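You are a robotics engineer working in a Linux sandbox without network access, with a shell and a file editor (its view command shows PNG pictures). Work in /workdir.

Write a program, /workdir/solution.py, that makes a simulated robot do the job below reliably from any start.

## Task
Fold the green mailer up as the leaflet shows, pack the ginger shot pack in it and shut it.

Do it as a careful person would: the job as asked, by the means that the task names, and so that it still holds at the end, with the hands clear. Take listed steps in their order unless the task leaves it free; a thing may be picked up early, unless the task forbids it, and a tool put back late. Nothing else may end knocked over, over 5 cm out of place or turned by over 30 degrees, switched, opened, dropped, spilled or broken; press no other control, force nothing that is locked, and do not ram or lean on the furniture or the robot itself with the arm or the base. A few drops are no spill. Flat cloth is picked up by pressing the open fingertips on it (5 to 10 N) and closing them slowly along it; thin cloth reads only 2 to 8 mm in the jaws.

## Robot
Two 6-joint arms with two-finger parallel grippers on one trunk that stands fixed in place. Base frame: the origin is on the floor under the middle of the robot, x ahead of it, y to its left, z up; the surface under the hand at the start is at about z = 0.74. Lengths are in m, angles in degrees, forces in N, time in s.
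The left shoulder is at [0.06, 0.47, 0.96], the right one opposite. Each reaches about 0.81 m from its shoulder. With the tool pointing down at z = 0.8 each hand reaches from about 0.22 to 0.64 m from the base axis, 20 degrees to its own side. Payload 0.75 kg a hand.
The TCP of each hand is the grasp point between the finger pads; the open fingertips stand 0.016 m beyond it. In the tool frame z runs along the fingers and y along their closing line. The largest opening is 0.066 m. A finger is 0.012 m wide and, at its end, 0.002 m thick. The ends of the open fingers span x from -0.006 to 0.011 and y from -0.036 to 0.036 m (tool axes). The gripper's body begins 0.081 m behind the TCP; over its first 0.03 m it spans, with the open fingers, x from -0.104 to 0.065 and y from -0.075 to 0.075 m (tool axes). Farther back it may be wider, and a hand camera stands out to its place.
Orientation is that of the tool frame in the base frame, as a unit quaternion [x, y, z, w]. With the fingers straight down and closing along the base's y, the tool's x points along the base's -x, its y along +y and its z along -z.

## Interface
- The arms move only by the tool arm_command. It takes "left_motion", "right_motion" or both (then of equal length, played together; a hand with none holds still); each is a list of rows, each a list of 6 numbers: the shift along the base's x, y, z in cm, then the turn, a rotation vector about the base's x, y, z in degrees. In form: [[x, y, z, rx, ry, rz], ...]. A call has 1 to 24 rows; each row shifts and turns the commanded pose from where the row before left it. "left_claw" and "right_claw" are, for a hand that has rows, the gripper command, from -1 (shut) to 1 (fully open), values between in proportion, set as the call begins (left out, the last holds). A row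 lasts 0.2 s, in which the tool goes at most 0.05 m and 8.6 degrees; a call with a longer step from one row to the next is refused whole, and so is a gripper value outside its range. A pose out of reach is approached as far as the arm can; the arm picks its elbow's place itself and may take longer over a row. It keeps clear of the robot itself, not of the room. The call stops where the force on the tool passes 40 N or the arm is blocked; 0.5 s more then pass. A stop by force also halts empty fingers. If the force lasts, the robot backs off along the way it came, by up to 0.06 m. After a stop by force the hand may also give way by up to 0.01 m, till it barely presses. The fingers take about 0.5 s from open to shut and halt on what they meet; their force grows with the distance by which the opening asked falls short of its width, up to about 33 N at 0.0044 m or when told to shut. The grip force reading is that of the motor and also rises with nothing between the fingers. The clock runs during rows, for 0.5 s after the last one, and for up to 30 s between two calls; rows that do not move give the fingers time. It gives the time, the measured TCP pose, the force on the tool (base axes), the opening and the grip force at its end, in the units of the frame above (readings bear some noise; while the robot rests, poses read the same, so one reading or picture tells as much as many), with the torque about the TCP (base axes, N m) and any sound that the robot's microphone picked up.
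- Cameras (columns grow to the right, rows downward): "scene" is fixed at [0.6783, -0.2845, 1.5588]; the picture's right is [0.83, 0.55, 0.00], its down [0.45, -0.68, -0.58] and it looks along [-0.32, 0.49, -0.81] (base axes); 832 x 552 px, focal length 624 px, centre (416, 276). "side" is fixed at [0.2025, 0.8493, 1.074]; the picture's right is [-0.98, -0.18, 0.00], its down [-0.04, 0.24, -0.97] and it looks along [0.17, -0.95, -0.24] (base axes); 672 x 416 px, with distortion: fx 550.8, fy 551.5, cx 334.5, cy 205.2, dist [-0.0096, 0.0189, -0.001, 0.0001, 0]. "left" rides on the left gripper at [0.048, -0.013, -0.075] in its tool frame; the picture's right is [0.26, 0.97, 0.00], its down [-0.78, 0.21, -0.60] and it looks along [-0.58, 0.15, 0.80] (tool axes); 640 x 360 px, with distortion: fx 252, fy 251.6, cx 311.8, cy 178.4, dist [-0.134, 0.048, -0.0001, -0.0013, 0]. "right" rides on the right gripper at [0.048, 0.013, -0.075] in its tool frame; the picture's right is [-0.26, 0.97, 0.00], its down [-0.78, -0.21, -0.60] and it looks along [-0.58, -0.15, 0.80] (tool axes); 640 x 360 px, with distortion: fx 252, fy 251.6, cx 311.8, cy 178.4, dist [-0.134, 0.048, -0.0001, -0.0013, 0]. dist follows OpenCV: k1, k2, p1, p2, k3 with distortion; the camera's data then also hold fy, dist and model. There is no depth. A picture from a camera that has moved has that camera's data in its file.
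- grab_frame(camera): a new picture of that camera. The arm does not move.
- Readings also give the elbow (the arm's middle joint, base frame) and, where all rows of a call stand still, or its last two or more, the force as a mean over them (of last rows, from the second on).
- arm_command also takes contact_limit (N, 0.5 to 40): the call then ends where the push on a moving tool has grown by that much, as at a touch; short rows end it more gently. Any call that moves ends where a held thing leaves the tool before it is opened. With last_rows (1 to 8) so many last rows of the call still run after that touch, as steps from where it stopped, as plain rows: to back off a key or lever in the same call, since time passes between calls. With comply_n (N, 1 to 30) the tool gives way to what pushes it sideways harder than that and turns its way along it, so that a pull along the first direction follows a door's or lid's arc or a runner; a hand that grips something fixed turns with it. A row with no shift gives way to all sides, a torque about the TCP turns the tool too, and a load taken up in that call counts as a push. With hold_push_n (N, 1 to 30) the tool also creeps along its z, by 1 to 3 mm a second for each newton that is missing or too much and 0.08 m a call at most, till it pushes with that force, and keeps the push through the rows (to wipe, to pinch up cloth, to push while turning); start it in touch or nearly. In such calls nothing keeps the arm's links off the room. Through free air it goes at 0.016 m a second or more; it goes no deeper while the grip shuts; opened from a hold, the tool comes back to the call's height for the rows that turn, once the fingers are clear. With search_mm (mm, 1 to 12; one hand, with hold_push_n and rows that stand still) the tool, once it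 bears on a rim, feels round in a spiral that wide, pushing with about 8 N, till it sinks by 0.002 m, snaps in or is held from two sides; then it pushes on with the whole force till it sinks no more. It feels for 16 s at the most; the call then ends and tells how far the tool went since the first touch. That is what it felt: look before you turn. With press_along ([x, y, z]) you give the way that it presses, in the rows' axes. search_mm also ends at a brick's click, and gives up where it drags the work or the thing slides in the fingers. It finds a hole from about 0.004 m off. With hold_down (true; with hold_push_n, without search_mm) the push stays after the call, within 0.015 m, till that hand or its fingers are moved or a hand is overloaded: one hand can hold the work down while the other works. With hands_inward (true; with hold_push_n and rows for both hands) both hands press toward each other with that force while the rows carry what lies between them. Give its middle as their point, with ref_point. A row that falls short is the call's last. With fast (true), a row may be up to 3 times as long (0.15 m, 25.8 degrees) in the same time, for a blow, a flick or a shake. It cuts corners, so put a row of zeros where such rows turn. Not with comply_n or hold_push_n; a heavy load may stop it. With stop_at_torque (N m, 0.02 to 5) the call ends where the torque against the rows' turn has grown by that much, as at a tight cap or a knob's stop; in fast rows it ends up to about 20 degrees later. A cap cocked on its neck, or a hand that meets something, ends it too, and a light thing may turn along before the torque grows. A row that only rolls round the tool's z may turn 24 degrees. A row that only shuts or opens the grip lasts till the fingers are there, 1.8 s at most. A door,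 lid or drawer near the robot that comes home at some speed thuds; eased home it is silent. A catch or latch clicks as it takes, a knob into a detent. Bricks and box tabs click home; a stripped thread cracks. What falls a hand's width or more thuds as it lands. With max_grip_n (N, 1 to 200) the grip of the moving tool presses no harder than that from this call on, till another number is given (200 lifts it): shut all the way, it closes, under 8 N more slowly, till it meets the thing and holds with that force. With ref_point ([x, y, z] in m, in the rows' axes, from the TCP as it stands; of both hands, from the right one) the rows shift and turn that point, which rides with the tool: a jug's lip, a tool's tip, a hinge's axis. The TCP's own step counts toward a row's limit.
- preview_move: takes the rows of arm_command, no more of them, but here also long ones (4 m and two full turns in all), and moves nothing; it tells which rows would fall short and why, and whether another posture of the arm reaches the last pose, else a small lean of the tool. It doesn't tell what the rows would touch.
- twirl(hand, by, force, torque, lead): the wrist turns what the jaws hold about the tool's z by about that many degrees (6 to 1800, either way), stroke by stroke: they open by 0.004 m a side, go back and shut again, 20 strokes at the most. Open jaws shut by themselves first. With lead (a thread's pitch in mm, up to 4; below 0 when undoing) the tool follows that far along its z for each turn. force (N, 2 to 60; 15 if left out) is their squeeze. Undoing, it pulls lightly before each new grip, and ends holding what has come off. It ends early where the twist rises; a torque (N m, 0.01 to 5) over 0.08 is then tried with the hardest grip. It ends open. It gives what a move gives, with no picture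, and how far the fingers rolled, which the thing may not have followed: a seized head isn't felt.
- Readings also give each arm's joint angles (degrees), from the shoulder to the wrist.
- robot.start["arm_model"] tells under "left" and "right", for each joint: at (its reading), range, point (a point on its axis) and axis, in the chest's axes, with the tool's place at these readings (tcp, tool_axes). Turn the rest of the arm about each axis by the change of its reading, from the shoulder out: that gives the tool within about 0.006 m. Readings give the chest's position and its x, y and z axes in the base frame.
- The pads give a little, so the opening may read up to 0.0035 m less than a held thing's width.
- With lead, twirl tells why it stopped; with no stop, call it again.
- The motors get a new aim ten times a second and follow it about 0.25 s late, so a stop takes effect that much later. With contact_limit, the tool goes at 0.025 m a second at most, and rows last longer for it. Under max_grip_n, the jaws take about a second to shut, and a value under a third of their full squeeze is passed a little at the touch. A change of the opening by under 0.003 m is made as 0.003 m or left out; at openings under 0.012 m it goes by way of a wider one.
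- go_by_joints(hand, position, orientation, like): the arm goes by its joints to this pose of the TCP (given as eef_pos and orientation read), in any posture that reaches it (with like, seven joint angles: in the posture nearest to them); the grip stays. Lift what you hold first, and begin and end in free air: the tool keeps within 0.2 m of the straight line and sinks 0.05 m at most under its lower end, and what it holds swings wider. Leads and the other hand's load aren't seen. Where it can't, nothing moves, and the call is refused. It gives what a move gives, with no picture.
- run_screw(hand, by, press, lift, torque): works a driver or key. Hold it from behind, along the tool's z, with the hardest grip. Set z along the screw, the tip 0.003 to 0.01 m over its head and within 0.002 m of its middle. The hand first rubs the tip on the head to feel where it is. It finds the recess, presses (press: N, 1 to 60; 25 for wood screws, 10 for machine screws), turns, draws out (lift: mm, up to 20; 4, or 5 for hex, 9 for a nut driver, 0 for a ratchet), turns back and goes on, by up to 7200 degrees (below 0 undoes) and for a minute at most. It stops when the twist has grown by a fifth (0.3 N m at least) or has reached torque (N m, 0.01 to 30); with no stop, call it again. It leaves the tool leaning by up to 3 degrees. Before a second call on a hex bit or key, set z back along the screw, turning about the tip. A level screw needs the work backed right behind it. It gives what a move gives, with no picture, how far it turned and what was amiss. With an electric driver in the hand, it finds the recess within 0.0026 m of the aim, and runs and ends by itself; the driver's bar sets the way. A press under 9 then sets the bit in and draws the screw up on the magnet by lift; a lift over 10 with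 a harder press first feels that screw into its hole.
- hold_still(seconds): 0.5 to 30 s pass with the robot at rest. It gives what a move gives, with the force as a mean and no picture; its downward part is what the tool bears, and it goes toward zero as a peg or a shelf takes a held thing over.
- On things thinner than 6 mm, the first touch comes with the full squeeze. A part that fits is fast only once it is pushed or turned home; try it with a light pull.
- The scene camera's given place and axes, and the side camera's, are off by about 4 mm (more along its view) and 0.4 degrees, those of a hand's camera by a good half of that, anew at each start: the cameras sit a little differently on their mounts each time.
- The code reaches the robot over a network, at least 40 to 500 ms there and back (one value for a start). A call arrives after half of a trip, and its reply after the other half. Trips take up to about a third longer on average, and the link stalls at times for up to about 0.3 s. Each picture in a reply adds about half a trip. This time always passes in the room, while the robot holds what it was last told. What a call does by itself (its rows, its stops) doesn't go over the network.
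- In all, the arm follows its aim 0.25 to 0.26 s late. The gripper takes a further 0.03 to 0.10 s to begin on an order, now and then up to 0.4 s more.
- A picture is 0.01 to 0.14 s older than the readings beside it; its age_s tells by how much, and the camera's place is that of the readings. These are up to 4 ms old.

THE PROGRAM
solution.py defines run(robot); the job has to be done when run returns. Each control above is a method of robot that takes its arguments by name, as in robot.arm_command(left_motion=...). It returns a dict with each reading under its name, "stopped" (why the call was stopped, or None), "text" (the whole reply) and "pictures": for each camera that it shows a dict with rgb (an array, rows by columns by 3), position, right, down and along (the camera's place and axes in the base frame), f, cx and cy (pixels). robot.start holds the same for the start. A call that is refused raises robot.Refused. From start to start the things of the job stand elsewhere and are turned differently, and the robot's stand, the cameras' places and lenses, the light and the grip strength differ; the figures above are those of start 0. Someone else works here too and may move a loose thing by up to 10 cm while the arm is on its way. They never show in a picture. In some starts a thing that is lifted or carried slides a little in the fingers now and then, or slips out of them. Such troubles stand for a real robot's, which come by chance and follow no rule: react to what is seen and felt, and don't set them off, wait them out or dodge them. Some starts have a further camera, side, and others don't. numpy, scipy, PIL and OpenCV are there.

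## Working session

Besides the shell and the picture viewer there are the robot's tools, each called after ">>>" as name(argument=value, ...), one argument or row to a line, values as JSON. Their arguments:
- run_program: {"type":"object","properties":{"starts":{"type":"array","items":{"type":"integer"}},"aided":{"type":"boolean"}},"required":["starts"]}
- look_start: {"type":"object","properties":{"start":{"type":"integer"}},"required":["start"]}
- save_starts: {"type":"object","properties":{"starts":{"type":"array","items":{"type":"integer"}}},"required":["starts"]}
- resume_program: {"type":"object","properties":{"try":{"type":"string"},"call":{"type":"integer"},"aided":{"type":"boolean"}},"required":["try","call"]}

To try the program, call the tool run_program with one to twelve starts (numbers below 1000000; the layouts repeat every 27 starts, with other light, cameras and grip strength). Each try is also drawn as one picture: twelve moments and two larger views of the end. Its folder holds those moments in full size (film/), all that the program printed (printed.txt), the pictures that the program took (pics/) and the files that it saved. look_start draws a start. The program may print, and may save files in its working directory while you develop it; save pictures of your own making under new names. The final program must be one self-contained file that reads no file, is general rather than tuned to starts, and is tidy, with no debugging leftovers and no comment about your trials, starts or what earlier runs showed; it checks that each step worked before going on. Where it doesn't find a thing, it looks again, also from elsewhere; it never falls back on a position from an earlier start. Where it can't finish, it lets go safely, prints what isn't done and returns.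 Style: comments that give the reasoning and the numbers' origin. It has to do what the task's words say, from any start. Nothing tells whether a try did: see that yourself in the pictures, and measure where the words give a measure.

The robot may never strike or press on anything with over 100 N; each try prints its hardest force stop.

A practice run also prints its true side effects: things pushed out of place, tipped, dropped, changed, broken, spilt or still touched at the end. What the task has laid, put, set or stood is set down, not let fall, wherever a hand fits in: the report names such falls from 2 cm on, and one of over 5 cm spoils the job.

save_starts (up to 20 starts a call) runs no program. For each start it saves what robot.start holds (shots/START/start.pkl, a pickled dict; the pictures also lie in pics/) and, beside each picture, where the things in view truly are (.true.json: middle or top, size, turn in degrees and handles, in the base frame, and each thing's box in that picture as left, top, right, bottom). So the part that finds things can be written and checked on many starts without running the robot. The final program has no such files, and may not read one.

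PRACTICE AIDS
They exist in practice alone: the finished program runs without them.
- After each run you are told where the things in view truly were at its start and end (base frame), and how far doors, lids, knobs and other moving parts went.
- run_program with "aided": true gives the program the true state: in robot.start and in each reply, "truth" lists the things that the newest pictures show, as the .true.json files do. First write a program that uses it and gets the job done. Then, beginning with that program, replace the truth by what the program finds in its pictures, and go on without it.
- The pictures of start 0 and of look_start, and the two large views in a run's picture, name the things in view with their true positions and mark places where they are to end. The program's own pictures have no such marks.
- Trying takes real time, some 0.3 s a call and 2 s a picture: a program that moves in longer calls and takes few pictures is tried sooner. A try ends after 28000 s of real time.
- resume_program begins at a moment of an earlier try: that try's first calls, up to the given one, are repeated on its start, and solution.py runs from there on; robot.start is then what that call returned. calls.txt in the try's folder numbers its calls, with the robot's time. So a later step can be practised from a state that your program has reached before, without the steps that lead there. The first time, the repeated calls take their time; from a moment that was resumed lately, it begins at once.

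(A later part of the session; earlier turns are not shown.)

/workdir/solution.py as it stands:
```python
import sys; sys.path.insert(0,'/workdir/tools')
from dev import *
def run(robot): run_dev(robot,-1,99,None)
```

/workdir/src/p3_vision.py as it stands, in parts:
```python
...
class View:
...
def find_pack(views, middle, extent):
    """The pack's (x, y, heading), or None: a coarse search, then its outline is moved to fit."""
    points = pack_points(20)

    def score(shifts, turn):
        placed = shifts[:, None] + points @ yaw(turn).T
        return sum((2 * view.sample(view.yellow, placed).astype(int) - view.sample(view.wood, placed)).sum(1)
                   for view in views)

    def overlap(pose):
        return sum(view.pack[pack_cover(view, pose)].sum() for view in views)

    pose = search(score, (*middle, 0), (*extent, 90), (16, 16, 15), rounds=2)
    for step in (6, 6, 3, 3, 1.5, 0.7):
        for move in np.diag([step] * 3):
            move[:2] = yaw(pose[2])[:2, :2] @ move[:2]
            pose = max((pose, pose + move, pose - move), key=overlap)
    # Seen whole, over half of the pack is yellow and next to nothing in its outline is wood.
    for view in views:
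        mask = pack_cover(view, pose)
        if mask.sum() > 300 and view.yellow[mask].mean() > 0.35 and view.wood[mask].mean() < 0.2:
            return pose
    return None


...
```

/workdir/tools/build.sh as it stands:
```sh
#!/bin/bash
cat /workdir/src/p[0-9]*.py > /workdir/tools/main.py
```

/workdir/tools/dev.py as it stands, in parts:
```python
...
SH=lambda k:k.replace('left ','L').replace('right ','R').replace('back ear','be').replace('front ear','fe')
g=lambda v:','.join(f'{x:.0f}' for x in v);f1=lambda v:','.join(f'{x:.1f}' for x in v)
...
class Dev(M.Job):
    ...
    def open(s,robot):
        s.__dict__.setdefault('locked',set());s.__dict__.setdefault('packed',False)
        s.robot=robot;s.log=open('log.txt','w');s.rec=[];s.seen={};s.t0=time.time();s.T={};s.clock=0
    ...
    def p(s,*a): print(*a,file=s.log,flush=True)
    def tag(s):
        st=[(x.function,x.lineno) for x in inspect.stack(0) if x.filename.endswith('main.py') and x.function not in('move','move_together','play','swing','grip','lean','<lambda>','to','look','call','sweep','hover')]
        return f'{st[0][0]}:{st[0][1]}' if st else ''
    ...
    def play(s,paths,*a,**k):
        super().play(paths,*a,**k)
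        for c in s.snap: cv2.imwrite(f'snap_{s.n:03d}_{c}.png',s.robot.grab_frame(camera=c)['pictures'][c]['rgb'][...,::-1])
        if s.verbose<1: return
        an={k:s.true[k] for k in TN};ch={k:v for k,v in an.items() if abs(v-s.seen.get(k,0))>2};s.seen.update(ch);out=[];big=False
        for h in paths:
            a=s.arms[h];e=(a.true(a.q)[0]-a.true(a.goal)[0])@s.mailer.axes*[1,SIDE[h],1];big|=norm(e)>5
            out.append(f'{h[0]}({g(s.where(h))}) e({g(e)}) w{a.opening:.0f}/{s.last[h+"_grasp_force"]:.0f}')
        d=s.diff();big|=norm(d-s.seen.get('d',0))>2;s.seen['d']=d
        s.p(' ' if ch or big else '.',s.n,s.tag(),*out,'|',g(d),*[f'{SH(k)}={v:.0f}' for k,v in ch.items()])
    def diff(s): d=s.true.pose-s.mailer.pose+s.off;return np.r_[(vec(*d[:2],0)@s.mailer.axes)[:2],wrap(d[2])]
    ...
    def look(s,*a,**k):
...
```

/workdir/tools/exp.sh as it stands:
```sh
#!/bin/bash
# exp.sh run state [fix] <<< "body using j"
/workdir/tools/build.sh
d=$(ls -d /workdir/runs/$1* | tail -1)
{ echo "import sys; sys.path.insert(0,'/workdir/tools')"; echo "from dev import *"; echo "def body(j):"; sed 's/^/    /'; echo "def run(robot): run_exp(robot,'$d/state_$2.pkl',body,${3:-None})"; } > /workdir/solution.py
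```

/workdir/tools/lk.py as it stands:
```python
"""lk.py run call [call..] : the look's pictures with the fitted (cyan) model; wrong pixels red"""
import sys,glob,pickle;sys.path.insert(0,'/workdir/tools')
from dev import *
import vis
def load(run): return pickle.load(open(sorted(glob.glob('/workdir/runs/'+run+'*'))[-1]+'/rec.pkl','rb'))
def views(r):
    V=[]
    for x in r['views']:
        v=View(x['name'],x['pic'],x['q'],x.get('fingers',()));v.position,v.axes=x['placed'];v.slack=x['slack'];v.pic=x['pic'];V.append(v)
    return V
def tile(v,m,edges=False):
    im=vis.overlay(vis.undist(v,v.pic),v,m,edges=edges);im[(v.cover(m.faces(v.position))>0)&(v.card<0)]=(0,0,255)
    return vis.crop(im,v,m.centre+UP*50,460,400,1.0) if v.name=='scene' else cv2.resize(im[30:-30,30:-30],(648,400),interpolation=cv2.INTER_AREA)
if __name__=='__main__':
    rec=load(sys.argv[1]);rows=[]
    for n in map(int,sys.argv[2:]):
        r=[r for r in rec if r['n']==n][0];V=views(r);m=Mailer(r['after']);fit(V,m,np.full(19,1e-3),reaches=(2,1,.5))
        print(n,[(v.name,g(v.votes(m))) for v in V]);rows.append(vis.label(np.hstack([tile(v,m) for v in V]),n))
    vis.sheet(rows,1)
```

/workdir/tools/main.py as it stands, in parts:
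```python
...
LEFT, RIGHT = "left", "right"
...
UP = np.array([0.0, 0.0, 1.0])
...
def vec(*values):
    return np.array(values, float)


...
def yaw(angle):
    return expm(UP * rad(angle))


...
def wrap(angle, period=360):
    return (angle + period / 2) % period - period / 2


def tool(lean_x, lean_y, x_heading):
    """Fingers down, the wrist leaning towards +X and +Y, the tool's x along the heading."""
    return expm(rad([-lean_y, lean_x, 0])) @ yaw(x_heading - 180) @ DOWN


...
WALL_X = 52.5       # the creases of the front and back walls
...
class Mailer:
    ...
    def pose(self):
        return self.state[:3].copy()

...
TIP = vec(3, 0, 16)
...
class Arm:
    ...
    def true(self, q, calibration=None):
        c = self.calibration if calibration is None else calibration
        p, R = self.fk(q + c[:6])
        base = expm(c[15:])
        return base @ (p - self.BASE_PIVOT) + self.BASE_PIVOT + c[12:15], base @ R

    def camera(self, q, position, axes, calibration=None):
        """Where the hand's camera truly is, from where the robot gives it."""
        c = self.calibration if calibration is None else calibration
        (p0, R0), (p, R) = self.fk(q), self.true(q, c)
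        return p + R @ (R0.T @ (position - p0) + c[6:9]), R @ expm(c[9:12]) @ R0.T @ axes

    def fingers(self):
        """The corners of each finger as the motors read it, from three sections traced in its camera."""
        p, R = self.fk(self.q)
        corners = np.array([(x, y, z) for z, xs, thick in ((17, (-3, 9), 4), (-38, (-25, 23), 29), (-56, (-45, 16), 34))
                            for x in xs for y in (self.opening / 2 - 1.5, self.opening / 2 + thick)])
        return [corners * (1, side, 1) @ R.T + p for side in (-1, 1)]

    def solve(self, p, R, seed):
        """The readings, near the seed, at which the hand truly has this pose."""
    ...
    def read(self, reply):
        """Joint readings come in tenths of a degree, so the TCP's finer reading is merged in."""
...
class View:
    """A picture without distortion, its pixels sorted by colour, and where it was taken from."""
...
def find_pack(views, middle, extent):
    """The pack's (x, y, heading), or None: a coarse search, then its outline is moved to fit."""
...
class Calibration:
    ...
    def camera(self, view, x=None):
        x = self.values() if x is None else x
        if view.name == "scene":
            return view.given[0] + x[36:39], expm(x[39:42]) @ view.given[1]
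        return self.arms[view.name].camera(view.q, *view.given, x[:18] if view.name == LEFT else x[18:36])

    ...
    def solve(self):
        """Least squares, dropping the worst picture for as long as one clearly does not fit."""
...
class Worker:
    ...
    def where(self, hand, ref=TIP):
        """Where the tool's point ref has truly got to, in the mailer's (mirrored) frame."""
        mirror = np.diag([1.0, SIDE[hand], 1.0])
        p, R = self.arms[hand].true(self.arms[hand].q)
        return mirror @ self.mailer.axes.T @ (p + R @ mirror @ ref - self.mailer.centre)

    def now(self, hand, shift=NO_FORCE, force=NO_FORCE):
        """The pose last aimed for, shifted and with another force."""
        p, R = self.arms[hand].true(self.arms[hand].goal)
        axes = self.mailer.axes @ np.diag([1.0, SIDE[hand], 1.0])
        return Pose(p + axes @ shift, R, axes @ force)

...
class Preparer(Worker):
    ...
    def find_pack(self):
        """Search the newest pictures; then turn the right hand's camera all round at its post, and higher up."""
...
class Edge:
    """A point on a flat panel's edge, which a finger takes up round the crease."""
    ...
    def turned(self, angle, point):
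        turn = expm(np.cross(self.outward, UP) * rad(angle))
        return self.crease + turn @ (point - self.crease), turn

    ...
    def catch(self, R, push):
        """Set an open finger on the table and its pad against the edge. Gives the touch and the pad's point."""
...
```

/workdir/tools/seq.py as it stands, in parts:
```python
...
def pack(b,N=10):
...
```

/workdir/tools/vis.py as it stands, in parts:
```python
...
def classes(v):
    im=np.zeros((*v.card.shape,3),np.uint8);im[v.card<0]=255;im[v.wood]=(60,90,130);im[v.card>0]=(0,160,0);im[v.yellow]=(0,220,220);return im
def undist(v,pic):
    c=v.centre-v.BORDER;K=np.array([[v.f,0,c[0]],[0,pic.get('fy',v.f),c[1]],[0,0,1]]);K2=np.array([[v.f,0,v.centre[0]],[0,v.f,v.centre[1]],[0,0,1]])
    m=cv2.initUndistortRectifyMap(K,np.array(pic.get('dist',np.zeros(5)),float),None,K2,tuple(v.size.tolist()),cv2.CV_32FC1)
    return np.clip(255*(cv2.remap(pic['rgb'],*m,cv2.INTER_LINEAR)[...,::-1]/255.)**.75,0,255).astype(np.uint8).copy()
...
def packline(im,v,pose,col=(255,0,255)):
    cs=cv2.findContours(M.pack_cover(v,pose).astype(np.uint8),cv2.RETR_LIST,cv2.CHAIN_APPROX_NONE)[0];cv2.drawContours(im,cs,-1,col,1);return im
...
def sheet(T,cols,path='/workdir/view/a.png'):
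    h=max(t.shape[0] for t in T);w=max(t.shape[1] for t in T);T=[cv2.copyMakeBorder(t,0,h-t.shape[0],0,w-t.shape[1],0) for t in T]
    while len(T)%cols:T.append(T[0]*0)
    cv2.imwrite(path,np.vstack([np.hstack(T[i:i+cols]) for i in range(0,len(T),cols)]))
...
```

```bash
cd /workdir && for s in 0 2 7 11; do echo "--- $s";  awk '/^== 0 /,/^== 1 /' runs/060_start$s/log.txt | grep -E "^(L|PACK|PARK|TOOK|TROUBLE|  STOP)" | cut -c1-110 | uniq; done; grep PACK runs/060_start2/log.txt | uniq | tail -12; sed -n '/^L 351/,/^TROUBLE/p' runs/060_start2/log.txt | head -6| cut -c1-150
```

```text
--- 0
PACK 396,-133,4 err -3.3,0.5,-0.5
PARK [ 288. -156. -210.]
TOOK 396,-134,-175 err -2.9,0.9,0.3 w 53.3 lean 0
L 50 park_pack:1071 288,87,20 err 1.3,0.2,0.1 doubt 0.001
PACK 289,-155,-30 err -2.2,-0.3,0.0
L 54 drag_blank:1103 289,87,20 err 0.3,0.4,-0.0 doubt 0.004
L 63 drag_blank:1115 340,83,30 err 1.6,0.6,0.0 doubt 0.001
PACK 289,-156,-30 err -2.1,-0.8,0.0
L 102 calibrate:947 342,84,30 err -0.6,0.8,0.0 doubt 0.001
L 107 stand_by:1709 342,84,30 err 0.0,0.2,-0.0 doubt 0.001
--- 2
PACK 374,-102,24 err -1.3,-2.4,2.0
PARK [ 516. -156. -105.]
L 47 take_pack:1007 347,206,20 err 0.3,-0.0,-0.0 doubt 0.001
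PACK 377,-28,25 err -2.0,-2.1,2.8
TOOK 378,-25,-158 err -2.0,2.9,-0.3 w 53.4 lean 0
L 63 park_pack:1071 347,205,20 err 0.5,0.2,-0.0 doubt 0.001
PACK 517,-157,75 err -0.3,-0.4,0.0
L 67 drag_blank:1103 347,206,20 err -0.1,0.0,-0.2 doubt 0.002
L 76 drag_blank:1115 355,88,32 err 1.1,-0.8,0.1 doubt 0.001
PACK 515,-156,76 err -2.7,0.2,1.5
L 115 calibrate:947 356,89,32 err -0.2,-0.8,0.0 doubt 0.001
L 120 stand_by:1709 356,89,32 err 0.4,0.0,0.0 doubt 0.001
--- 7
PACK 397,-276,-16 err 0.2,2.1,0.5
L 38 drag_blank:1103 254,9,-37 err -0.0,0.5,0.0 doubt 0.004
L 47 drag_blank:1115 292,48,-8 err 0.3,-0.2,-0.1 doubt 0.000
PACK 398,-275,-16 err 1.3,3.4,1.2
L 51 drag_blank:1103 292,48,-8 err 0.9,0.5,-0.2 doubt 0.002
L 60 drag_blank:1115 308,61,10 err -0.1,-0.0,-0.2 doubt 0.001
PACK 397,-275,-16 err 0.6,3.6,0.5
L 64 drag_blank:1103 307,61,10 err 0.8,0.4,-0.3 doubt 0.003
L 73 drag_blank:1115 329,70,22 err 0.0,-0.1,-0.2 doubt 0.001
PACK 397,-275,-16 err 0.6,3.6,0.5
L 77 drag_blank:1103 329,69,22 err 0.3,0.2,-0.2 doubt 0.003
L 86 drag_blank:1115 337,72,26 err 0.4,-0.3,-0.2 doubt 0.002
PACK 397,-275,-16 err 0.6,3.6,0.5
L 90 drag_blank:1103 337,72,26 err 0.6,0.1,-0.2 doubt 0.003
L 99 drag_blank:1115 340,75,29 err 0.2,-0.3,-0.2 doubt 0.002
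PACK 398,-276,-16 err 1.7,2.8,0.5
L 138 calibrate:947 341,75,29 err -0.5,0.2,-0.1 doubt 0.001
L 143 stand_by:1709 341,75,29 err 0.1,0.1,-0.0 doubt 0.001
--- 11
PACK 659,-168,0 err 1.1,1.6,0.0
L 39 drag_blank:1103 380,131,23 err -0.3,-0.0,-0.1 doubt 0.003
L 48 drag_blank:1115 366,85,31 err 0.4,-0.1,0.0 doubt 0.001
PACK 659,-167,0 err 1.1,2.4,0.0
L 87 calibrate:947 366,85,31 err 0.6,0.1,0.0 doubt 0.001
L 92 stand_by:1709 366,85,31 err 0.4,0.3,0.0 doubt 0.000
PACK 517,-156,79 err -0.8,-0.4,3.8
PACK 515,-157,75 err -2.1,-0.9,0.0
PACK 515,-157,75 err -2.4,-1.3,0.0
PACK 518,-151,70 err -2.6,-2.2,-0.5
PACK 518,-150,69 err -3.1,-2.6,-1.0
PACK 519,-149,69 err -2.3,-1.7,-1.0
PACK 520,-148,69 err -1.4,-0.3,-1.0
PACK 523,-150,68 err -1.3,0.3,-1.5
PACK 525,-153,68 err 0.3,-2.2,-0.7
PACK 523,-150,68 err -1.3,0.3,-1.5
PACK 526,-151,68 err 1.6,-0.6,-0.7
PACK 523,-151,68 err -1.7,-0.6,-1.5
L 351 fold_ears:1368 420,51,-0 err 0.5,0.3,-0.1 doubt 0.012 Lbe=85/86 Lfe=82/85
. 352 enter:836 r(-10,204,135) e(-1,-1,-0) w0/19 | 1,0,-0
. 353 enter:837 r(60,176,69) e(0,1,-1) w0/19 | 0,0,-0
. 354 push_ear:1356 r(76,146,57) e(-1,1,-1) w0/18 | 0,0,-0
TROUBLE 355 Trouble('the right hand has not got to where it was sent')
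```

```bash
cd /workdir && awk '/^== 7 /,0' runs/060_start7/log.txt | grep -v '^\.' | grep -vE "^PACK" | cut -c1-130 | head -120
```

```text
== 7 call 472 clock 910 real 1076
  473 enter:836 r(-9,206,137) e(-0,1,1) w40/0 | -0,-2,0
L 477 pinch_front:1312 413,49,-0 err 0.2,-0.8,0.3 doubt 0.005 lid=4/1 Lfe=84/87 Rtop=88/94 Rinner=91/85
L 488 stand_by:1709 357,7,-0 err -0.2,-1.7,0.2 doubt 0.006 lid=4/1 Lfe=85/87 Rtop=88/94 Rinner=91/85
  490 enter:836 r(-9,204,135) e(-0,-0,-0) w40/0 | -0,-2,0
L 494 pinch_front:1312 356,6,-0 err 0.2,-0.7,0.3 doubt 0.005 lid=4/1 Lfe=84/87 Rtop=88/94 Rinner=91/85
L 500 fold_side:1510 356,5,-1 err 0.0,-0.7,0.1 doubt 0.003 lid=4/1 Lfe=84/87 Rtop=88/94 Rinner=91/85
  507 curl_side:1404 l(-7,128,64) e(-1,-1,0) w66/0 | 1,-2,-0 Louter=28 Ltop=10 Linner=9
  509 curl_side:1409 l(-4,163,42) e(2,-1,1) w66/0 | 1,-2,-0 Louter=12 Ltop=1 Linner=1
L 515 again:1505 357,4,-1 err 0.0,-0.8,0.2 doubt 0.003 lid=4/1 Lfe=84/87 Ltop=4/1 Rtop=88/94 Rinner=91/85
  520 raise_side:1431 l(-1,102,30) e(-1,-3,1) w66/0 | 1,-1,-0 Louter=23 Ltop=5 Linner=4
  521 raise_side:1432 l(-2,59,57) e(-1,-2,2) w66/0 | 1,-1,-0 Lbe=90 Lfe=90 Louter=90 Ltop=1 Linner=1
  523 raise_side:1435 l(0,90,49) e(0,-1,0) w66/0 | 1,-2,-1 Lbe=85 Lfe=87 Louter=51
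L 529 again:1505 359,0,-2 err -0.5,1.1,0.3 doubt 0.006 lid=4/1 Lfe=81/87 Louter=51/51 Ltop=1/1 Rtop=88/94 Rinner=91/85
  530 enter:836 l(-18,204,136) e(-1,-0,1) w24/0 | -1,1,0
  532 roll_side:1453 l(1,142,59) e(1,2,1) w24/0 | -0,1,0 Louter=66
TROUBLE 532 OutOfReach("the left arm would run into a joint's stop")
  535 back_off:1700 l(1,142,60) e(0,-0,1) w49/0 | -1,2,0 Lbe=88 Louter=73
  536 back_off:1703 l(-7,159,110) e(-0,-2,0) w49/0 | -1,1,0 Lbe=85 Louter=51
  538 back_off:1703 r(-51,70,96) e(1,2,0) w27/0 | -1,-2,1
L 543 stand_by:1709 358,-2,-1 err -0.2,0.2,0.0 doubt 0.013 lid=3/1 Lfe=80/87 Louter=51/50 Ltop=1/1 Rtop=88/94 Rinner=91/85
  544 enter:836 r(-5,206,135) e(1,1,0) w40/0 | -0,0,0
L 548 pinch_front:1312 358,-3,-1 err 0.1,1.9,0.1 doubt 0.009 Lfe=79/87 Ltop=1/1 Router=92/89 Rtop=88/94 Rinner=91/85
  550 pinch_front:1314 r(-53,45,15) e(-1,1,-1) w2/30 | 1,-0,-1
L 554 fold_side:1510 359,-6,-3 err -0.3,1.9,0.2 doubt 0.006 lid=3/1 Lfe=78/87 Ltop=1/1 Rtop=88/94 Rinner=91/85
  555 enter:836 l(-20,204,135) e(0,0,0) w24/0 | -0,2,0
  557 roll_side:1453 l(1,142,60) e(1,2,1) w24/0 | -1,2,0 Louter=66
TROUBLE 557 OutOfReach("the left arm would run into a joint's stop")
  560 back_off:1700 l(1,142,61) e(-0,0,1) w48/0 | -0,2,0 Lbe=88 Louter=72
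  561 back_off:1703 l(-7,159,111) e(-1,-1,1) w49/0 | 0,2,0 Lbe=85 Louter=51
  563 back_off:1703 r(-53,70,93) e(-0,1,-3) w27/0 | -0,-1,1
L 569 stand_by:1709 359,-7,-2 err -0.1,0.2,0.1 doubt 0.013 Lfe=78/87 Louter=51/50 Ltop=1/1 Rtop=88/94 Rinner=91/85
L 574 pinch_front:1312 359,-8,-2 err -0.0,1.7,0.2 doubt 0.009 Lfe=77/87 Ltop=1/1 Rtop=88/94 Rinner=91/85
L 580 fold_side:1510 358,-8,-3 err -0.5,1.7,0.2 doubt 0.006 Lfe=76/87 Ltop=1/1 Rtop=88/94 Rinner=91/85
  583 roll_side:1453 l(1,140,59) e(1,0,1) w24/0 | -1,1,0 Louter=67
TROUBLE 583 OutOfReach("the left arm would run into a joint's stop")
  586 back_off:1700 l(0,137,61) e(-0,-3,2) w49/0 | -2,-0,1 Lbe=88 Louter=74
  587 back_off:1703 l(-6,158,109) e(-0,-1,-0) w49/0 | -2,-1,1 Lbe=85 Louter=51
L 594 stand_by:1709 356,-10,-2 err -0.1,0.4,-0.0 doubt 0.014 Lfe=77/87 Louter=51/50 Ltop=2/1 Rtop=88/94 Rinner=91/85
  595 enter:836 r(-2,206,136) e(1,1,1) w40/0 | -0,0,-0
L 599 pinch_front:1312 356,-11,-2 err 0.0,1.4,-0.0 doubt 0.009 Lfe=76/87 Ltop=1/1 Rtop=88/94 Rinner=91/85
  601 pinch_front:1314 r(-56,45,17) e(-4,1,1) w2/30 | -3,1,-0
  602 carry:1334 r(-52,47,17) e(1,3,1) w2/30 | 1,-1,-1
L 610 stand_by:1709 357,2,-0 err -0.1,0.5,-0.1 doubt 0.012 Lfe=77/87 Ltop=1/1 Rtop=88/94 Rinner=91/85
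  611 enter:836 r(-8,205,135) e(2,0,0) w40/0 | -0,0,-0
L 615 pinch_front:1312 357,1,-0 err -0.1,1.3,0.0 doubt 0.009 Lfe=77/87 Ltop=1/1 Rtop=88/94 Rinner=91/85
L 621 fold_side:1510 357,1,-0 err -0.5,2.1,0.3 doubt 0.006 Lfe=77/87 Ltop=1/1 Rtop=88/94 Rinner=91/85
  624 roll_side:1453 l(1,142,59) e(1,2,1) w24/0 | -1,1,0 Louter=66
  625 roll_side:1454 l(0,93,61) e(-0,-2,-1) w23/0 | -1,0,0 Lbe=90 Lfe=90 Louter=91 Ltop=18 Linner=9
  626 roll_side:1455 l(-0,81,50) e(-1,-1,-1) w24/0 | -1,-0,0 Ltop=70
  627 roll_side:1466 l(-1,79,42) e(-0,-2,0) w24/0 | -1,-0,0 Ltop=97
  628 roll_side:1466 l(-3,78,34) e(-2,-3,1) w24/2 | -1,-0,0 Ltop=100 Linner=30
  629 roll_side:1466 l(-4,77,23) e(-4,-3,-1) w24/1 | -1,-0,0 Linner=50
  630 roll_side:1466 l(-5,76,7) e(-5,-3,-2) w28/0 | -0,-1,-0 Linner=59
  STOP 631 latch_side:1471 stopped in row 3 (left hand): the held thing left the tool; the commanded pose is now the measured one
  632 latch_side:1471 r(-52,46,16) e(0,2,-0) w2/30 | 1,-2,-1 Ltop=80 Linner=99
  HEARD 633 click, click
L 643 again:1505 357,-2,-1 err 0.3,1.2,0.2 doubt 0.003 Lfe=78/89 Louter=90/90 Ltop=60/82 Linner=85/98 Rtop=88/94 Rinner=91/85
  644 enter:836 l(-11,201,137) e(1,-3,2) w0/24 | 0,1,0
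  648 press_side:1491 l(-2,85,51) e(-2,1,-1) w0/24 | -1,1,0 Ltop=86 Linner=93
L 657 stand_by:1709 356,-2,-1 err -0.4,0.2,0.2 doubt 0.010 Rtop=88/94 Rinner=91/85
== 8 call 657 clock 1245 real 1495
TOOK 399,-278,-196 err 2.8,1.2,0.5 w 53.4 lean 0
  667 put_pack_in:1568 r(-6,2,39) e(-2,2,-5) w53/8 | -0,0,0
  669 put_pack_in:1576 r(1,1,29) e(1,1,-2) w61/0 | -1,1,-0 lid=-1
L 678 stand_by:1709 354,-1,-1 err -0.3,-0.0,-0.1 doubt 0.017 Rtop=88/94 Rinner=91/85
  679 enter:836 r(-6,206,137) e(0,1,2) w66/0 | -0,-0,-0
TROUBLE 683 Trouble('the right hand has not got to where it was sent')
  684 back_off:1697 l(-12,205,138) e(0,0,0) w66/0 | 7,4,-3 lid=-4
  685 back_off:1697 r(20,-7,52) e(2,-3,8) w66/0 | 14,6,-8 lid=-1
  688 back_off:1700 r(21,-7,54) e(2,-3,9) w66/0 | 14,6,-8
L 694 stand_by:1709 370,3,-9 err -1.3,0.4,0.2 doubt 0.016 Rtop=88/94 Rinner=91/85
== 9 call 694 clock 1312 real 1555
  696 enter:836 r(19,205,135) e(-2,1,0) w40/0 | -1,0,0
L 700 pinch_front:1312 369,2,-9 err -0.9,1.4,0.1 doubt 0.019 Rtop=88/94 Rinner=91/85
  703 carry:1334 r(-52,42,16) e(1,-2,-0) w2/30 | 2,2,-1
L 711 stand_by:1709 357,7,0 err -0.2,0.2,0.1 doubt 0.014 Rtop=88/94 Rinner=91/85
  712 enter:836 r(-10,204,135) e(0,-1,-0) w33/0 | -0,0,0
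L 716 hold_tuck:1588 357,8,0 err 0.2,-1.0,0.0 doubt 0.014 Rtop=88/94 Rinner=91/85
L 723 hold_tuck:1595 358,7,0 err 0.1,0.7,-0.0 doubt 0.010 Rtop=88/94 Rinner=91/85
  727 squeeze_wing:1612 l(42,69,118) e(-3,-2,0) w36/1 | 0,1,0 Lwing=108
  728 squeeze_wing:1614 l(46,49,118) e(-1,-2,0) w27/0 | 0,1,-0 Lwing=145
  729 squeeze_wing:1615 l(52,48,118) e(-2,-2,0) w6/30 | -1,0,0 Lwing=172
  731 release_wing:1620 l(53,48,118) e(-1,-2,-0) w50/1 | -1,0,0 Lwing=140
  732 release_wing:1621 l(55,123,123) e(1,-2,0) w50/0 | -1,1,0 Lwing=102
L 740 stand_by:1709 358,8,1 err -0.5,-0.3,-0.0 doubt 0.017 Rtop=88/94 Rinner=91/85
== 10 call 740 clock 1390 real 1655
L 745 hold_tuck:1588 358,8,1 err -0.6,-0.0,-0.0 doubt 0.015 Rtop=88/94 Rinner=91/85
L 752 hold_tuck:1595 359,7,1 err -0.3,-0.7,-0.2 doubt 0.013 Rtop=88/94 Rinner=91/85
  756 squeeze_wing:1612 r(43,71,118) e(-2,0,-0) w36/1 | -0,-0,-0 Rwing=105
  757 squeeze_wing:1614 r(47,52,117) e(-0,2,-1) w27/0 | -0,-0,-0 Rwing=147
  758 squeeze_wing:1615 r(50,50,117) e(-4,0,-1) w5/30 | -1,1,-0 Rwing=172
  760 release_tuck:1599 l(56,-9,142) e(1,-1,-0) w2/30 | 0,1,-0 lid=1
  764 shut_lid:1652 l(47,-29,144) e(1,1,2) w33/0 | 4,3,-1 tuck=110
  765 release_wing:1620 r(54,51,116) e(-0,1,-2) w40/0 | 4,3,-1 Rwing=143
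  766 release_wing:1621 r(55,125,124) e(1,0,1) w40/0 | 4,3,-1 Rwing=103
L 769 shut_lid:1656 362,10,-1 err 0.3,0.1,-0.1 doubt 0.011 tuck=112/111 Rtop=88/94 Rinner=91/85
  770 shut_lid:1660 r(87,67,28) e(2,2,-2) w0/22 | 0,0,0
TROUBLE 773 Trouble('the left hand has not got to where it was sent')
  774 back_off:1697 l(-21,-35,77) e(1,-1,3) w35/7 | 3,-3,1 back=91 lid=59 tuck=119
  776 back_off:1700 l(-19,-36,80) e(3,-2,6) w60/0 | 3,-3,1 lid=47 tuck=70
  777 back_off:1703 l(-45,-20,119) e(2,-3,1) w60/0 | -26,-0,16 lid=32
  780 leave:840 l(-10,204,135) e(2,-1,0) w60/0 r(-9,203,135) e(-1,-2,-0) w25/0 | -26,27,5 lid=29 Lwing=82
L 784 stand_by:1709 336,37,5 err -0.1,0.2,0.2 doubt 0.036 lid=28/29 tuck=112/69 Lwing=100/82 Rtop=88/94 Rinner=91/85
  785 enter:836 r(-27,204,135) e(-0,0,-0) w40/0 | -0,0,0
  786 enter:837 r(-58,45,85) e(-0,1,-0) w40/0 | 3,23,-5
L 789 pinch_front:1312 337,58,-0 err 0.4,2.1,-0.0 doubt 0.010 tuck=112/70 Lwing=100/82 Rtop=88/94 Rinner=91/85
TROUBLE 789 Trouble('the mailer has been moved')
  790 back_off:1697 l(14,156,135) e(-0,-0,0) w66/0 | 0,2,-0
  794 back_off:1700 r(-56,70,85) e(-1,-0,0) w64/0 | 4,4,3
L 800 stand_by:1709 342,63,2 err -0.2,-0.0,0.1 doubt 0.043 lid=27/30 tuck=111/69 Lwing=100/82 Router=92/89 Rtop=88/94 Rinner=91/85
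  801 enter:836 r(-19,205,131) e(-0,1,-4) w40/0 | -0,-0,0
  802 enter:837 r(-58,45,86) e(0,1,1) w40/0 | 3,24,-4
L 805 pinch_front:1312 344,84,-2 err -0.1,2.1,-0.1 doubt 0.011 tuck=111/69 Lwing=100/82 Rtop=88/94 Rinner=91/85
TROUBLE 805 Trouble('the mailer has been moved')
  806 back_off:1697 l(-23,179,136) e(0,-0,0) w66/0 | -0,3,-0
  810 back_off:1700 r(-55,69,85) e(0,-2,-0) w65/0 | 5,5,3
L 816 stand_by:1709 349,90,1 err -0.0,0.1,0.3 doubt 0.043 lid=27/30 tuck=111/69 Lwing=100/82 Router=92/89 Rtop=88/94 Rinner=91/85
  817 enter:836 r(-12,206,134) e(1,1,-1) w40/0 | -0,0,0
  818 enter:837 r(-58,45,85) e(0,1,0) w40/0 | 3,23,-5
```

```bash
cd /workdir && sed -n '/^== 8 /,/^== 9 /p' runs/060_start7/log.txt | cut -c1-140; ls runs/060_start7/pics | tail -5; sed -n '660,690p' runs/060_start7/calls.txt | cut -c1-100; cat tools/vis.py
```

```text
== 8 call 657 clock 1245 real 1495
PACK 399,-276,-16 err 2.3,2.0,0.5
. 658 enter:836 r(-8,204,135) e(-0,-1,-0) w66/0 | -0,0,0
. 659 enter:837 r(13,266,91) e(0,1,1) w66/0 | -0,0,0
. 661 take_pack:998 r(43,275,50) e(-2,-1,-0) w66/0 | -0,0,0
. 662 take_pack:999 r(47,276,23) e(1,0,-0) w66/0 | -0,0,0
. 663 take_pack:1001 r(46,277,22) e(0,1,-1) w53/8 | -0,0,0
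TOOK 399,-278,-196 err 2.8,1.2,0.5 w 53.4 lean 0
. 664 put_pack_in:1566 r(45,277,43) e(-1,1,-2) w53/8 | -0,0,0
. 666 put_pack_in:1567 r(-10,1,88) e(0,1,-4) w53/8 | -0,0,0
  667 put_pack_in:1568 r(-6,2,39) e(-2,2,-5) w53/8 | -0,0,0
. 668 put_pack_in:1575 r(-3,1,29) e(-2,1,-2) w53/8 | 1,1,0
  669 put_pack_in:1576 r(1,1,29) e(1,1,-2) w61/0 | -1,1,-0 lid=-1
. 670 put_pack_in:1577 r(-16,0,90) e(-0,0,0) w61/0 | -3,0,-0
. 671 inspect:1547 r(-22,35,99) e(-2,0,-1) w61/0 | -3,0,-0
. 673 put_pack_in:1579 r(-14,149,100) e(2,-1,-0) w61/0 | -2,0,-0
. 674 leave:840 l(-13,205,139) e(-0,-0,4) w66/0 r(-8,206,134) e(-1,1,-1) w61/0 | -2,0,-0
. 675 leave:841 l(-13,204,139) e(-0,-1,4) w66/0 r(-8,205,136) e(-0,0,1) w66/0 | -2,0,-0
L 678 stand_by:1709 354,-1,-1 err -0.3,-0.0,-0.1 doubt 0.017 Rtop=88/94 Rinner=91/85
PACK 365,2,86 err 6.5,8.2,-3.5
  679 enter:836 r(-6,206,137) e(0,1,2) w66/0 | -0,-0,-0
. 680 enter:837 r(-16,150,99) e(0,-0,-1) w66/0 | -0,-0,-0
. 681 inspect:1547 r(-21,35,99) e(-1,-0,-1) w66/0 | -0,0,-0
TROUBLE 683 Trouble('the right hand has not got to where it was sent')
  684 back_off:1697 l(-12,205,138) e(0,0,0) w66/0 | 7,4,-3 lid=-4
  685 back_off:1697 r(20,-7,52) e(2,-3,8) w66/0 | 14,6,-8 lid=-1
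. 686 back_off:1700 l(-12,205,138) e(0,0,0) w66/0 | 14,6,-8
. 687 back_off:1703 l(-12,217,186) e(1,-2,-4) w66/0 | 14,6,-8
  688 back_off:1700 r(21,-7,54) e(2,-3,9) w66/0 | 14,6,-8
. 689 back_off:1703 r(7,-5,100) e(1,1,2) w66/0 | 14,6,-8
. 690 leave:840 l(-14,205,132) e(-1,-0,-3) w66/0 r(-7,204,136) e(0,-1,0) w66/0 | 14,6,-8
. 691 leave:841 l(-15,204,132) e(-1,-0,-3) w66/0 r(-8,206,134) e(-1,1,-1) w66/0 | 14,6,-8
L 694 stand_by:1709 370,3,-9 err -1.3,0.4,0.2 doubt 0.016 Rtop=88/94 Rinner=91/85
== 9 call 694 clock 1312 real 1555
866_left.png
867_right.json
867_right.png
868_scene.json
868_scene.png
660 1252.9 s grab_frame
661 1254.7 s arm_command
662 1256.5 s arm_command
663 1259.0 s arm_command
664 1260.5 s arm_command
665 1265.1 s arm_command
666 1269.6 s arm_command
667 1272.2 s arm_command
668 1273.9 s arm_command
669 1275.4 s arm_command
670 1277.4 s arm_command
671 1278.9 s arm_command
672 1279.1 s grab_frame
673 1281.9 s arm_command
674 1283.4 s arm_command
675 1285.6 s arm_command
676 1285.8 s grab_frame
677 1286.2 s grab_frame
678 1286.5 s grab_frame
679 1289.7 s arm_command
680 1291.2 s arm_command
681 1293.7 s arm_command
682 1294.0 s grab_frame
683 1298.1 s arm_command
684 1299.2 s arm_command
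685 1300.3 s arm_command
686 1301.9 s arm_command
687 1303.6 s arm_command
688 1305.2 s arm_command
689 1306.9 s arm_command
690 1309.4 s arm_command
import cv2,numpy as np
import main as M
def classes(v):
    im=np.zeros((*v.card.shape,3),np.uint8);im[v.card<0]=255;im[v.wood]=(60,90,130);im[v.card>0]=(0,160,0);im[v.yellow]=(0,220,220);return im
def undist(v,pic):
    c=v.centre-v.BORDER;K=np.array([[v.f,0,c[0]],[0,pic.get('fy',v.f),c[1]],[0,0,1]]);K2=np.array([[v.f,0,v.centre[0]],[0,v.f,v.centre[1]],[0,0,1]])
    m=cv2.initUndistortRectifyMap(K,np.array(pic.get('dist',np.zeros(5)),float),None,K2,tuple(v.size.tolist()),cv2.CV_32FC1)
    return np.clip(255*(cv2.remap(pic['rgb'],*m,cv2.INTER_LINEAR)[...,::-1]/255.)**.75,0,255).astype(np.uint8).copy()
def overlay(im,v,m,col=(255,255,0),edges=True):
    for f in m.faces(v.position):
        p,d=v.project(f)
        for a,b,ok in zip(p,np.roll(p,-1,0),np.minimum(d,np.roll(d,-1))>15):
            if ok: cv2.line(im,tuple((a*8).astype(int).tolist()),tuple((b*8).astype(int).tolist()),col,1,cv2.LINE_AA,3)
    if edges:
        for e in v.edges.round().astype(int): cv2.circle(im,tuple(e.tolist()),0,(0,0,255),-1)
    return im
def packline(im,v,pose,col=(255,0,255)):
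    cs=cv2.findContours(M.pack_cover(v,pose).astype(np.uint8),cv2.RETR_LIST,cv2.CHAIN_APPROX_NONE)[0];cv2.drawContours(im,cs,-1,col,1);return im
def crop(im,v,P,w,h,pxmm):
    (u,t),z=v.project(P);k=z/v.f*pxmm;return cv2.warpAffine(im,np.array([[k,0,w/2-u*k],[0,k,h/2-t*k]]),(w,h),flags=cv2.INTER_LINEAR).copy()
def sheet(T,cols,path='/workdir/view/a.png'):
    h=max(t.shape[0] for t in T);w=max(t.shape[1] for t in T);T=[cv2.copyMakeBorder(t,0,h-t.shape[0],0,w-t.shape[1],0) for t in T]
    while len(T)%cols:T.append(T[0]*0)
    cv2.imwrite(path,np.vstack([np.hstack(T[i:i+cols]) for i in range(0,len(T),cols)]))
def label(im,s): cv2.putText(im,str(s),(3,14),0,.5,(0,255,255));return im
```

```bash
cd /workdir && ls runs/060_start7/pics | grep png | awk -F_ '$1>690 && $1<725' | tr '\n' ' '; cat runs/060_start7/pics/707_right.json 2>/dev/null | head -30; python3 - <<'E'
import json,glob
for f in sorted(glob.glob('/workdir/runs/060_start7/pics/*_right.json')):
    j=json.load(open(f)); n=int(f.split('/')[-1][:3])
    if 680<n<740: print(n,j['position'])
E
```

```text
691_left.png 692_right.png 693_scene.png 696_right.png 708_right.png 712_left.png 713_right.png 714_scene.png 718_right.png 692 [0.346, -0.2776, 0.945]
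696 [0.3359, -0.2426, 0.9212]
708 [0.3112, -0.0783, 0.9239]
713 [0.3462, -0.2754, 0.9477]
718 [0.3092, -0.0771, 0.9234]
729 [0.3433, -0.2763, 0.9451]
735 [0.3327, -0.02, 0.9311]
```

```bash
cd /workdir && python3 - <<'E'
import cv2,numpy as np
ims=[cv2.imread(f'runs/060_start7/pics/{n}.png') for n in('696_right','708_right','713_right','714_scene')]
ims[3]=cv2.resize(ims[3][130:400,130:610],(640,360))
cv2.imwrite('view/a.png',np.vstack([np.hstack(ims[:2]),np.hstack(ims[2:])]))
E
```

```text
(no output)
```

View /workdir/view/a.png

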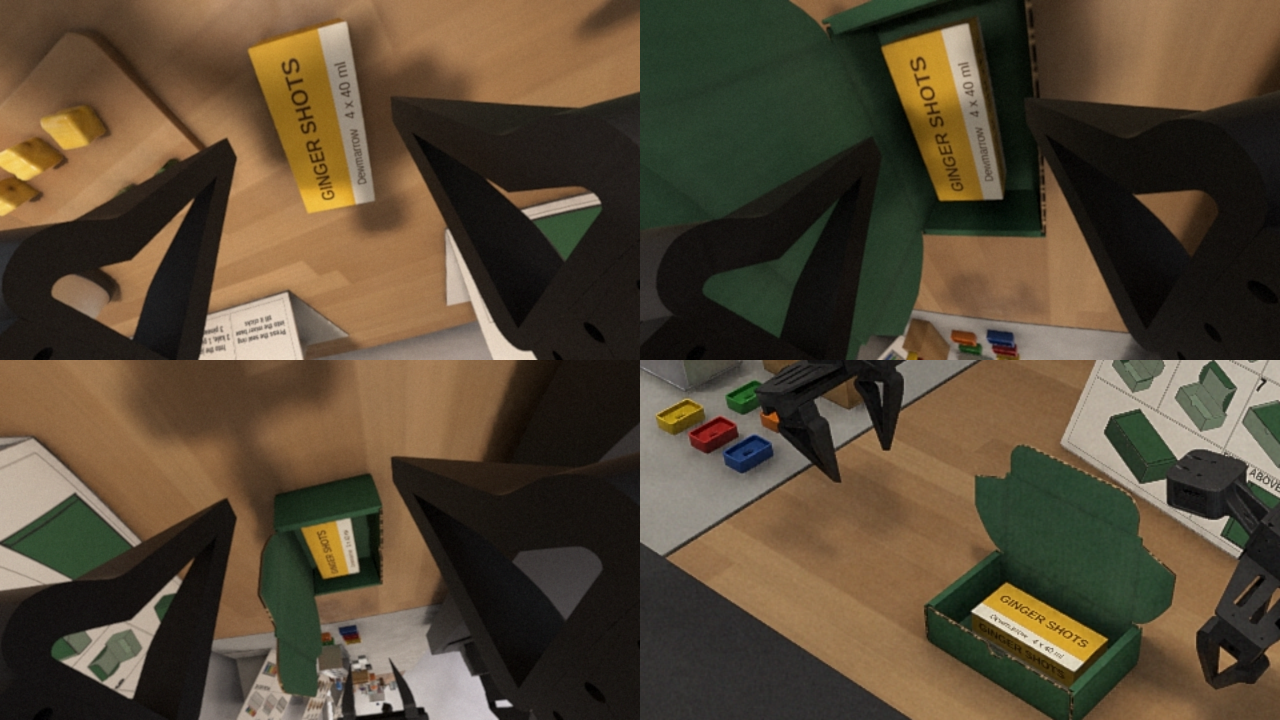

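```bash
cd /workdir && cat > /tmp/t9.py <<'E'
import sys,json;sys.path.insert(0,'/workdir/tools')
from lk import *
d='/workdir/runs/060_start7/'
j=pickle.load(open(d+'state_c678.pkl','rb'));r=[r for r in load('060_start7') if r['n']==678][0];a=j.arms[RIGHT]
x=r['views'][1];v0=View(RIGHT,x['pic'],x['q']);p0,R0=a.fk(x['q']);mp,mR=R0.T@(v0.given[0]-p0),R0.T@v0.given[1]
def view(n):
    pic=json.load(open(d+f'pics/{n}_right.json'));pic['rgb']=cv2.imread(d+f'pics/{n}_right.png')[...,::-1].copy()
    v=View(RIGHT,pic);R=v.given[1]@mR.T;p=v.given[0]-R@mp
    c=a.calibration;a.calibration=c*0;q=a.solve(p,R,x['q']);a.calibration=c;a.q=q;a.opening=62
    v=View(RIGHT,pic,q,a.fingers());v.position,v.axes=j.calibration.camera(v);v.pic=pic;return v
t=r['pack'];true=np.r_[np.array(t['centre'][:2])*1000+r['off'][:2],t['yaw']];print(t,true,j.mailer.pose)
T=[]
for n in(708,718):
    v=view(n);s=find_pack([v],j.mailer.pose[:2],(48,64));print(s)
    T+=[vis.packline(vis.packline(vis.undist(v,v.pic),v,s),v,true,(255,255,0))[30:330,150:600],vis.classes(v)[30:330,150:600]]
vis.sheet(T,2)
E
python3 /tmp/t9.py
```

```text
{'name': 'ginger shot pack', 'centre': [0.37, -0.004, 0.761], 'size': [0.125, 0.054, 0.036], 'yaw': -91.0, 'tilt': 0, 'foot_top_z': [0.743, 0.779]} [358.1  -6.5 -91. ] [354.4  -1.4  -1. ]
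[369.1  -3.7 -99.8]
[369.1  -3.7 -99.8]
```

View /workdir/view/a.png

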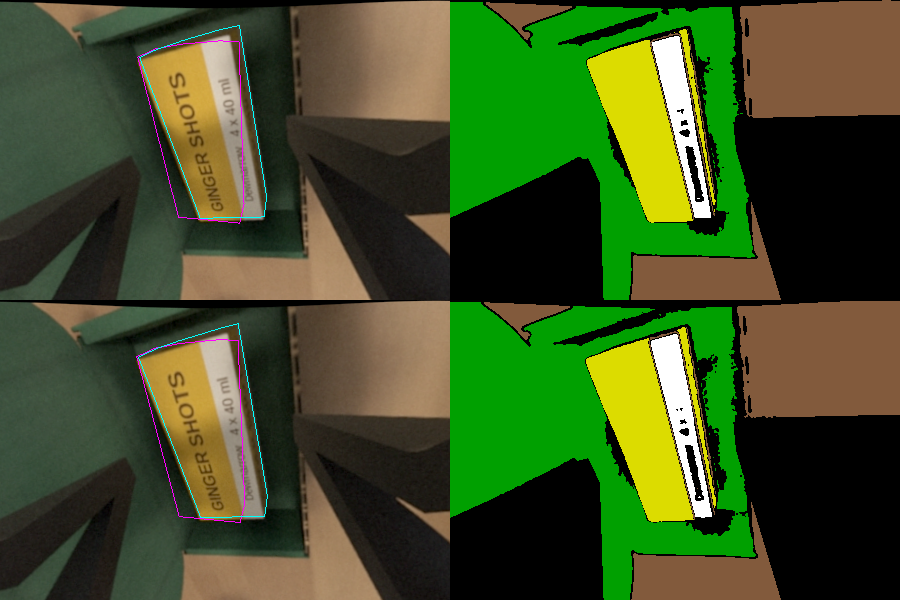

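```bash
cd /workdir && python3 - <<'E'
def sub(path, old, new, count=1):
    s=open(path).read()
    assert s.count(old)>=1,(path,old)
    open(path,'w').write(s.replace(old,new,count))
sub('src/p3_vision.py','''    for step in (6, 6, 3, 3, 1.5, 0.7):
        for move in np.diag([step] * 3):
            move[:2] = yaw(pose[2])[:2, :2] @ move[:2]
            pose = max((pose, pose + move, pose - move), key=overlap)
''','''    best = overlap(pose)
    for step in (6, 6, 6, 3, 3, 3, 1.5, 1.5, 0.7, 0.7):
        # Along, across, round its middle and round either end.
        for along, across, turn in np.array([(1, 0, 0), (0, 1, 0), (0, 0, 1), (0, 0.5, 0.5), (0, 0.5, -0.5)]) * step:
            move = yaw(pose[2]) @ vec(along, across, turn)
            best, pose = max((best, pose), *((overlap(p), p) for p in (pose + move, pose - move)), key=lambda pair: pair[0])
''')
sub('tools/dev.py','''        super().play(paths,*a,**k)
        for c in s.snap''','''        try: super().play(paths,*a,**k)
        finally: s.report(paths)
    def report(s,paths):
        for c in s.snap''')
sub('tools/dev.py',"""s.p(' ' if ch or big else '.',s.n,s.tag(),*out,'|',g(d),*[f'{SH(k)}={v:.0f}' for k,v in ch.items()])""",
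"""t=s.T.get('ginger shot pack');pk=[]
        if t:
            c=np.array(t['centre'])*1000;now=np.r_[c,t['yaw'],t['tilt']]
            if np.abs(now-s.seen.get('pack',now)).max()>1.5:
                big=True;p,R=s.arms[RIGHT].true(s.arms[RIGHT].q);c=c+vec(*s.off[:2],0);hand=(c-p-R@TIP)@R
                pk=[f"pack({g((c-s.true.centre-vec(*s.off[:2],0))@s.true.axes)},{wrap(t['yaw']-s.true['base']-90,180):.0f},t{t['tilt']:.0f})"+(f' inhand({g(hand)})' if norm(hand)<60 else '')]
            if pk or 'pack' not in s.seen: s.seen['pack']=now
        s.p(' ' if ch or big else '.',s.n,s.tag(),*out,'|',g(d),*[f'{SH(k)}={v:.0f}' for k,v in ch.items()],*pk)""")
E
tools/build.sh; python3 /tmp/t9.py
tools/exp.sh 060_start0 c122 <<'E'
j.seen={}
for lx,ly,push in ((-8,12,13),(0,12,13),(-8,0,13),(-18,12,13),(-8,12,18)):
    j.p('--- variant',lx,ly,push)
    R=tool(lx,ly,270);e=Edge(j,RIGHT,(-WALL_X,0),180,(-100.3,30),0,4)
    edge,pad=e.catch(R,push)
    def at(angle,share=1,gap=0):
        point,turn=e.turned(angle,edge+e.outward*gap)
        return j.at(RIGHT,point,R,pad,turn@(e.inward*push+UP*e.force*min(1,angle/15))*share)
    try:
        for a in (0,3,6,9,12):
            j.move(RIGHT,at(a),step=8);j.p('   angle',a,'front',j.true['front'],'pad',f1(j.where(RIGHT,pad)),'aim',f1(e.turned(a,edge)[0]),'F',j.last['right_contact_force'])
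            if j.where(RIGHT,pad)[0]>-93: break
    except Trouble: pass
    j.move(RIGHT,j.now(RIGHT,UP*8),at(12,0,10),touching=True)
    j.move(RIGHT,j.now(RIGHT,UP*40));j.look()
E
```

```text
{'name': 'ginger shot pack', 'centre': [0.37, -0.004, 0.761], 'size': [0.125, 0.054, 0.036], 'yaw': -91.0, 'tilt': 0, 'foot_top_z': [0.743, 0.779]} [358.1  -6.5 -91. ] [354.4  -1.4  -1. ]
[360.8  -5.1 -91.1]
[360.8  -5.2 -91.1]
```

>>> resume_program(
  try="060_start0",
  call=122,
  aided=true,
)

```text
start 0: the program ran to its end; ended at 359 s after 67 calls; force stops 0; side effects: gift is still touched; picture: runs/061_start0/film.png
truly, at the start (base frame, m): green mailer middle [0.283, 0.094, 0.741], turned -70.0 degrees; ginger shot pack middle [0.393, -0.127, 0.758], turned 5.0 degrees; green mailer inside top [0.287, 0.096, 0.743], turned -70.0 degrees; green mailer right inner wall middle [0.341, -0.062, 0.741], turned to 0.0 degrees (shut 90.0, open 0.0); green mailer right wall top middle [0.332, -0.037, 0.741], turned to 0.0 degrees (shut 90.0, open 0.0); green mailer right outer wall middle [0.322, -0.011, 0.741], turned to 0.0 degrees (shut 90.0, open 0.0); green mailer right front ear middle [0.25, -0.032, 0.741], turned to -0.0 degrees (shut 90.0, open 0.0); kale wad middle [0.381, -0.25, 0.764], turned -85.0 degrees; green mailer left lid wing middle [0.393, 0.236, 0.741], turned to 0.0 degrees (shut 90.0, open 0.0); green mailer right back ear middle [0.391, 0.02, 0.741], turned to 0.0 degrees (shut 90.0, open 0.0); pineapple cube middle [0.31, -0.275, 0.764], turned -111.0 degrees; green mailer tuck flap middle [0.492, 0.172, 0.741], turned to 0.0 degrees (shut 90.0, open 0.0); green mailer lid middle [0.425, 0.147, 0.741], turned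 to -0.0 degrees (shut 90.0, open 0.0); green mailer left back ear middle [0.316, 0.221, 0.741], turned to 0.0 degrees (shut 90.0, open 0.0); kale wad middle [0.377, -0.307, 0.764], turned -98.0 degrees; green mailer back wall middle [0.355, 0.121, 0.741], turned to -0.0 degrees (shut 90.0, open 0.0)
truly, at the end (base frame, m): green mailer middle [0.345, 0.094, 0.741], turned -54.0 degrees; ginger shot pack middle [0.285, -0.148, 0.758], turned -30.0 degrees; green mailer inside top [0.348, 0.096, 0.743], turned -54.0 degrees; green mailer back wall middle [0.407, 0.139, 0.742], turned to 0.0 degrees (shut 90.0, open 0.0); green mailer front wall middle [0.283, 0.05, 0.742], turned to 0.0 degrees (shut 90.0, open 0.0); green mailer right front ear middle [0.347, -0.037, 0.742], turned to 0.0 degrees (shut 90.0, open 0.0); green mailer right outer wall middle [0.411, 0.003, 0.742], turned to 0.1 degrees (shut 90.0, open 0.0); green mailer left outer wall middle [0.279, 0.185, 0.742], turned to 0.2 degrees (shut 90.0, open 0.0); green mailer right back ear middle [0.469, 0.051, 0.742], turned to 0.0 degrees (shut 90.0, open 0.0); green mailer left back ear middle [0.343, 0.225, 0.742], turned to 0.1 degrees (shut 90.0, open 0.0); green mailer lid middle [0.468, 0.183, 0.742], turned to -0.0 degrees (shut 90.0, open 0.0); green mailer right wall top middle [0.427, -0.019, 0.742], turned to -0.0 degrees (shut 90.0, open 0.0); green mailer left wall top middle [0.263, 0.208, 0.742], turned to -0.0 degrees (shut 90.0, open 0.0); green mailer left front ear middle [0.221, 0.137, 0.742], turned to 0.0 degrees (shut 90.0, open 0.0); green mailer right lid wing middle [0.524, 0.107, 0.742], turned to 0.0 degrees (shut 90.0, open 0.0); green mailer left lid wing middle [0.414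, 0.26, 0.742], turned to 0.0 degrees (shut 90.0, open 0.0)
truly, parts that move: green mailer right inner wall turns from 90 (shut) to 0 (open) degrees: 0 at the start, 0 to 0 on the way, 0 at the end; green mailer right wall top turns from 90 (shut) to 0 (open) degrees: 0 at the start, 0 to 0 on the way, -0 at the end; green mailer right outer wall turns from 90 (shut) to 0 (open) degrees: 0 at the start, 0 to 0.1 on the way, 0.1 at the end; green mailer right front ear turns from 90 (shut) to 0 (open) degrees: -0 at the start, -0 to -0 on the way, 0 at the end; green mailer left lid wing turns from 90 (shut) to 0 (open) degrees: 0 at the start, 0 to 0 on the way, 0 at the end; green mailer right back ear turns from 90 (shut) to 0 (open) degrees: 0 at the start, 0 to 0 on the way, 0 at the end; green mailer tuck flap turns from 90 (shut) to 0 (open) degrees: 0 at the start, 0 to 0 on the way, -0 at the end; green mailer lid turns from 90 (shut) to 0 (open) degrees: -0 at the start, -0 to -0 on the way, -0 at the end
```

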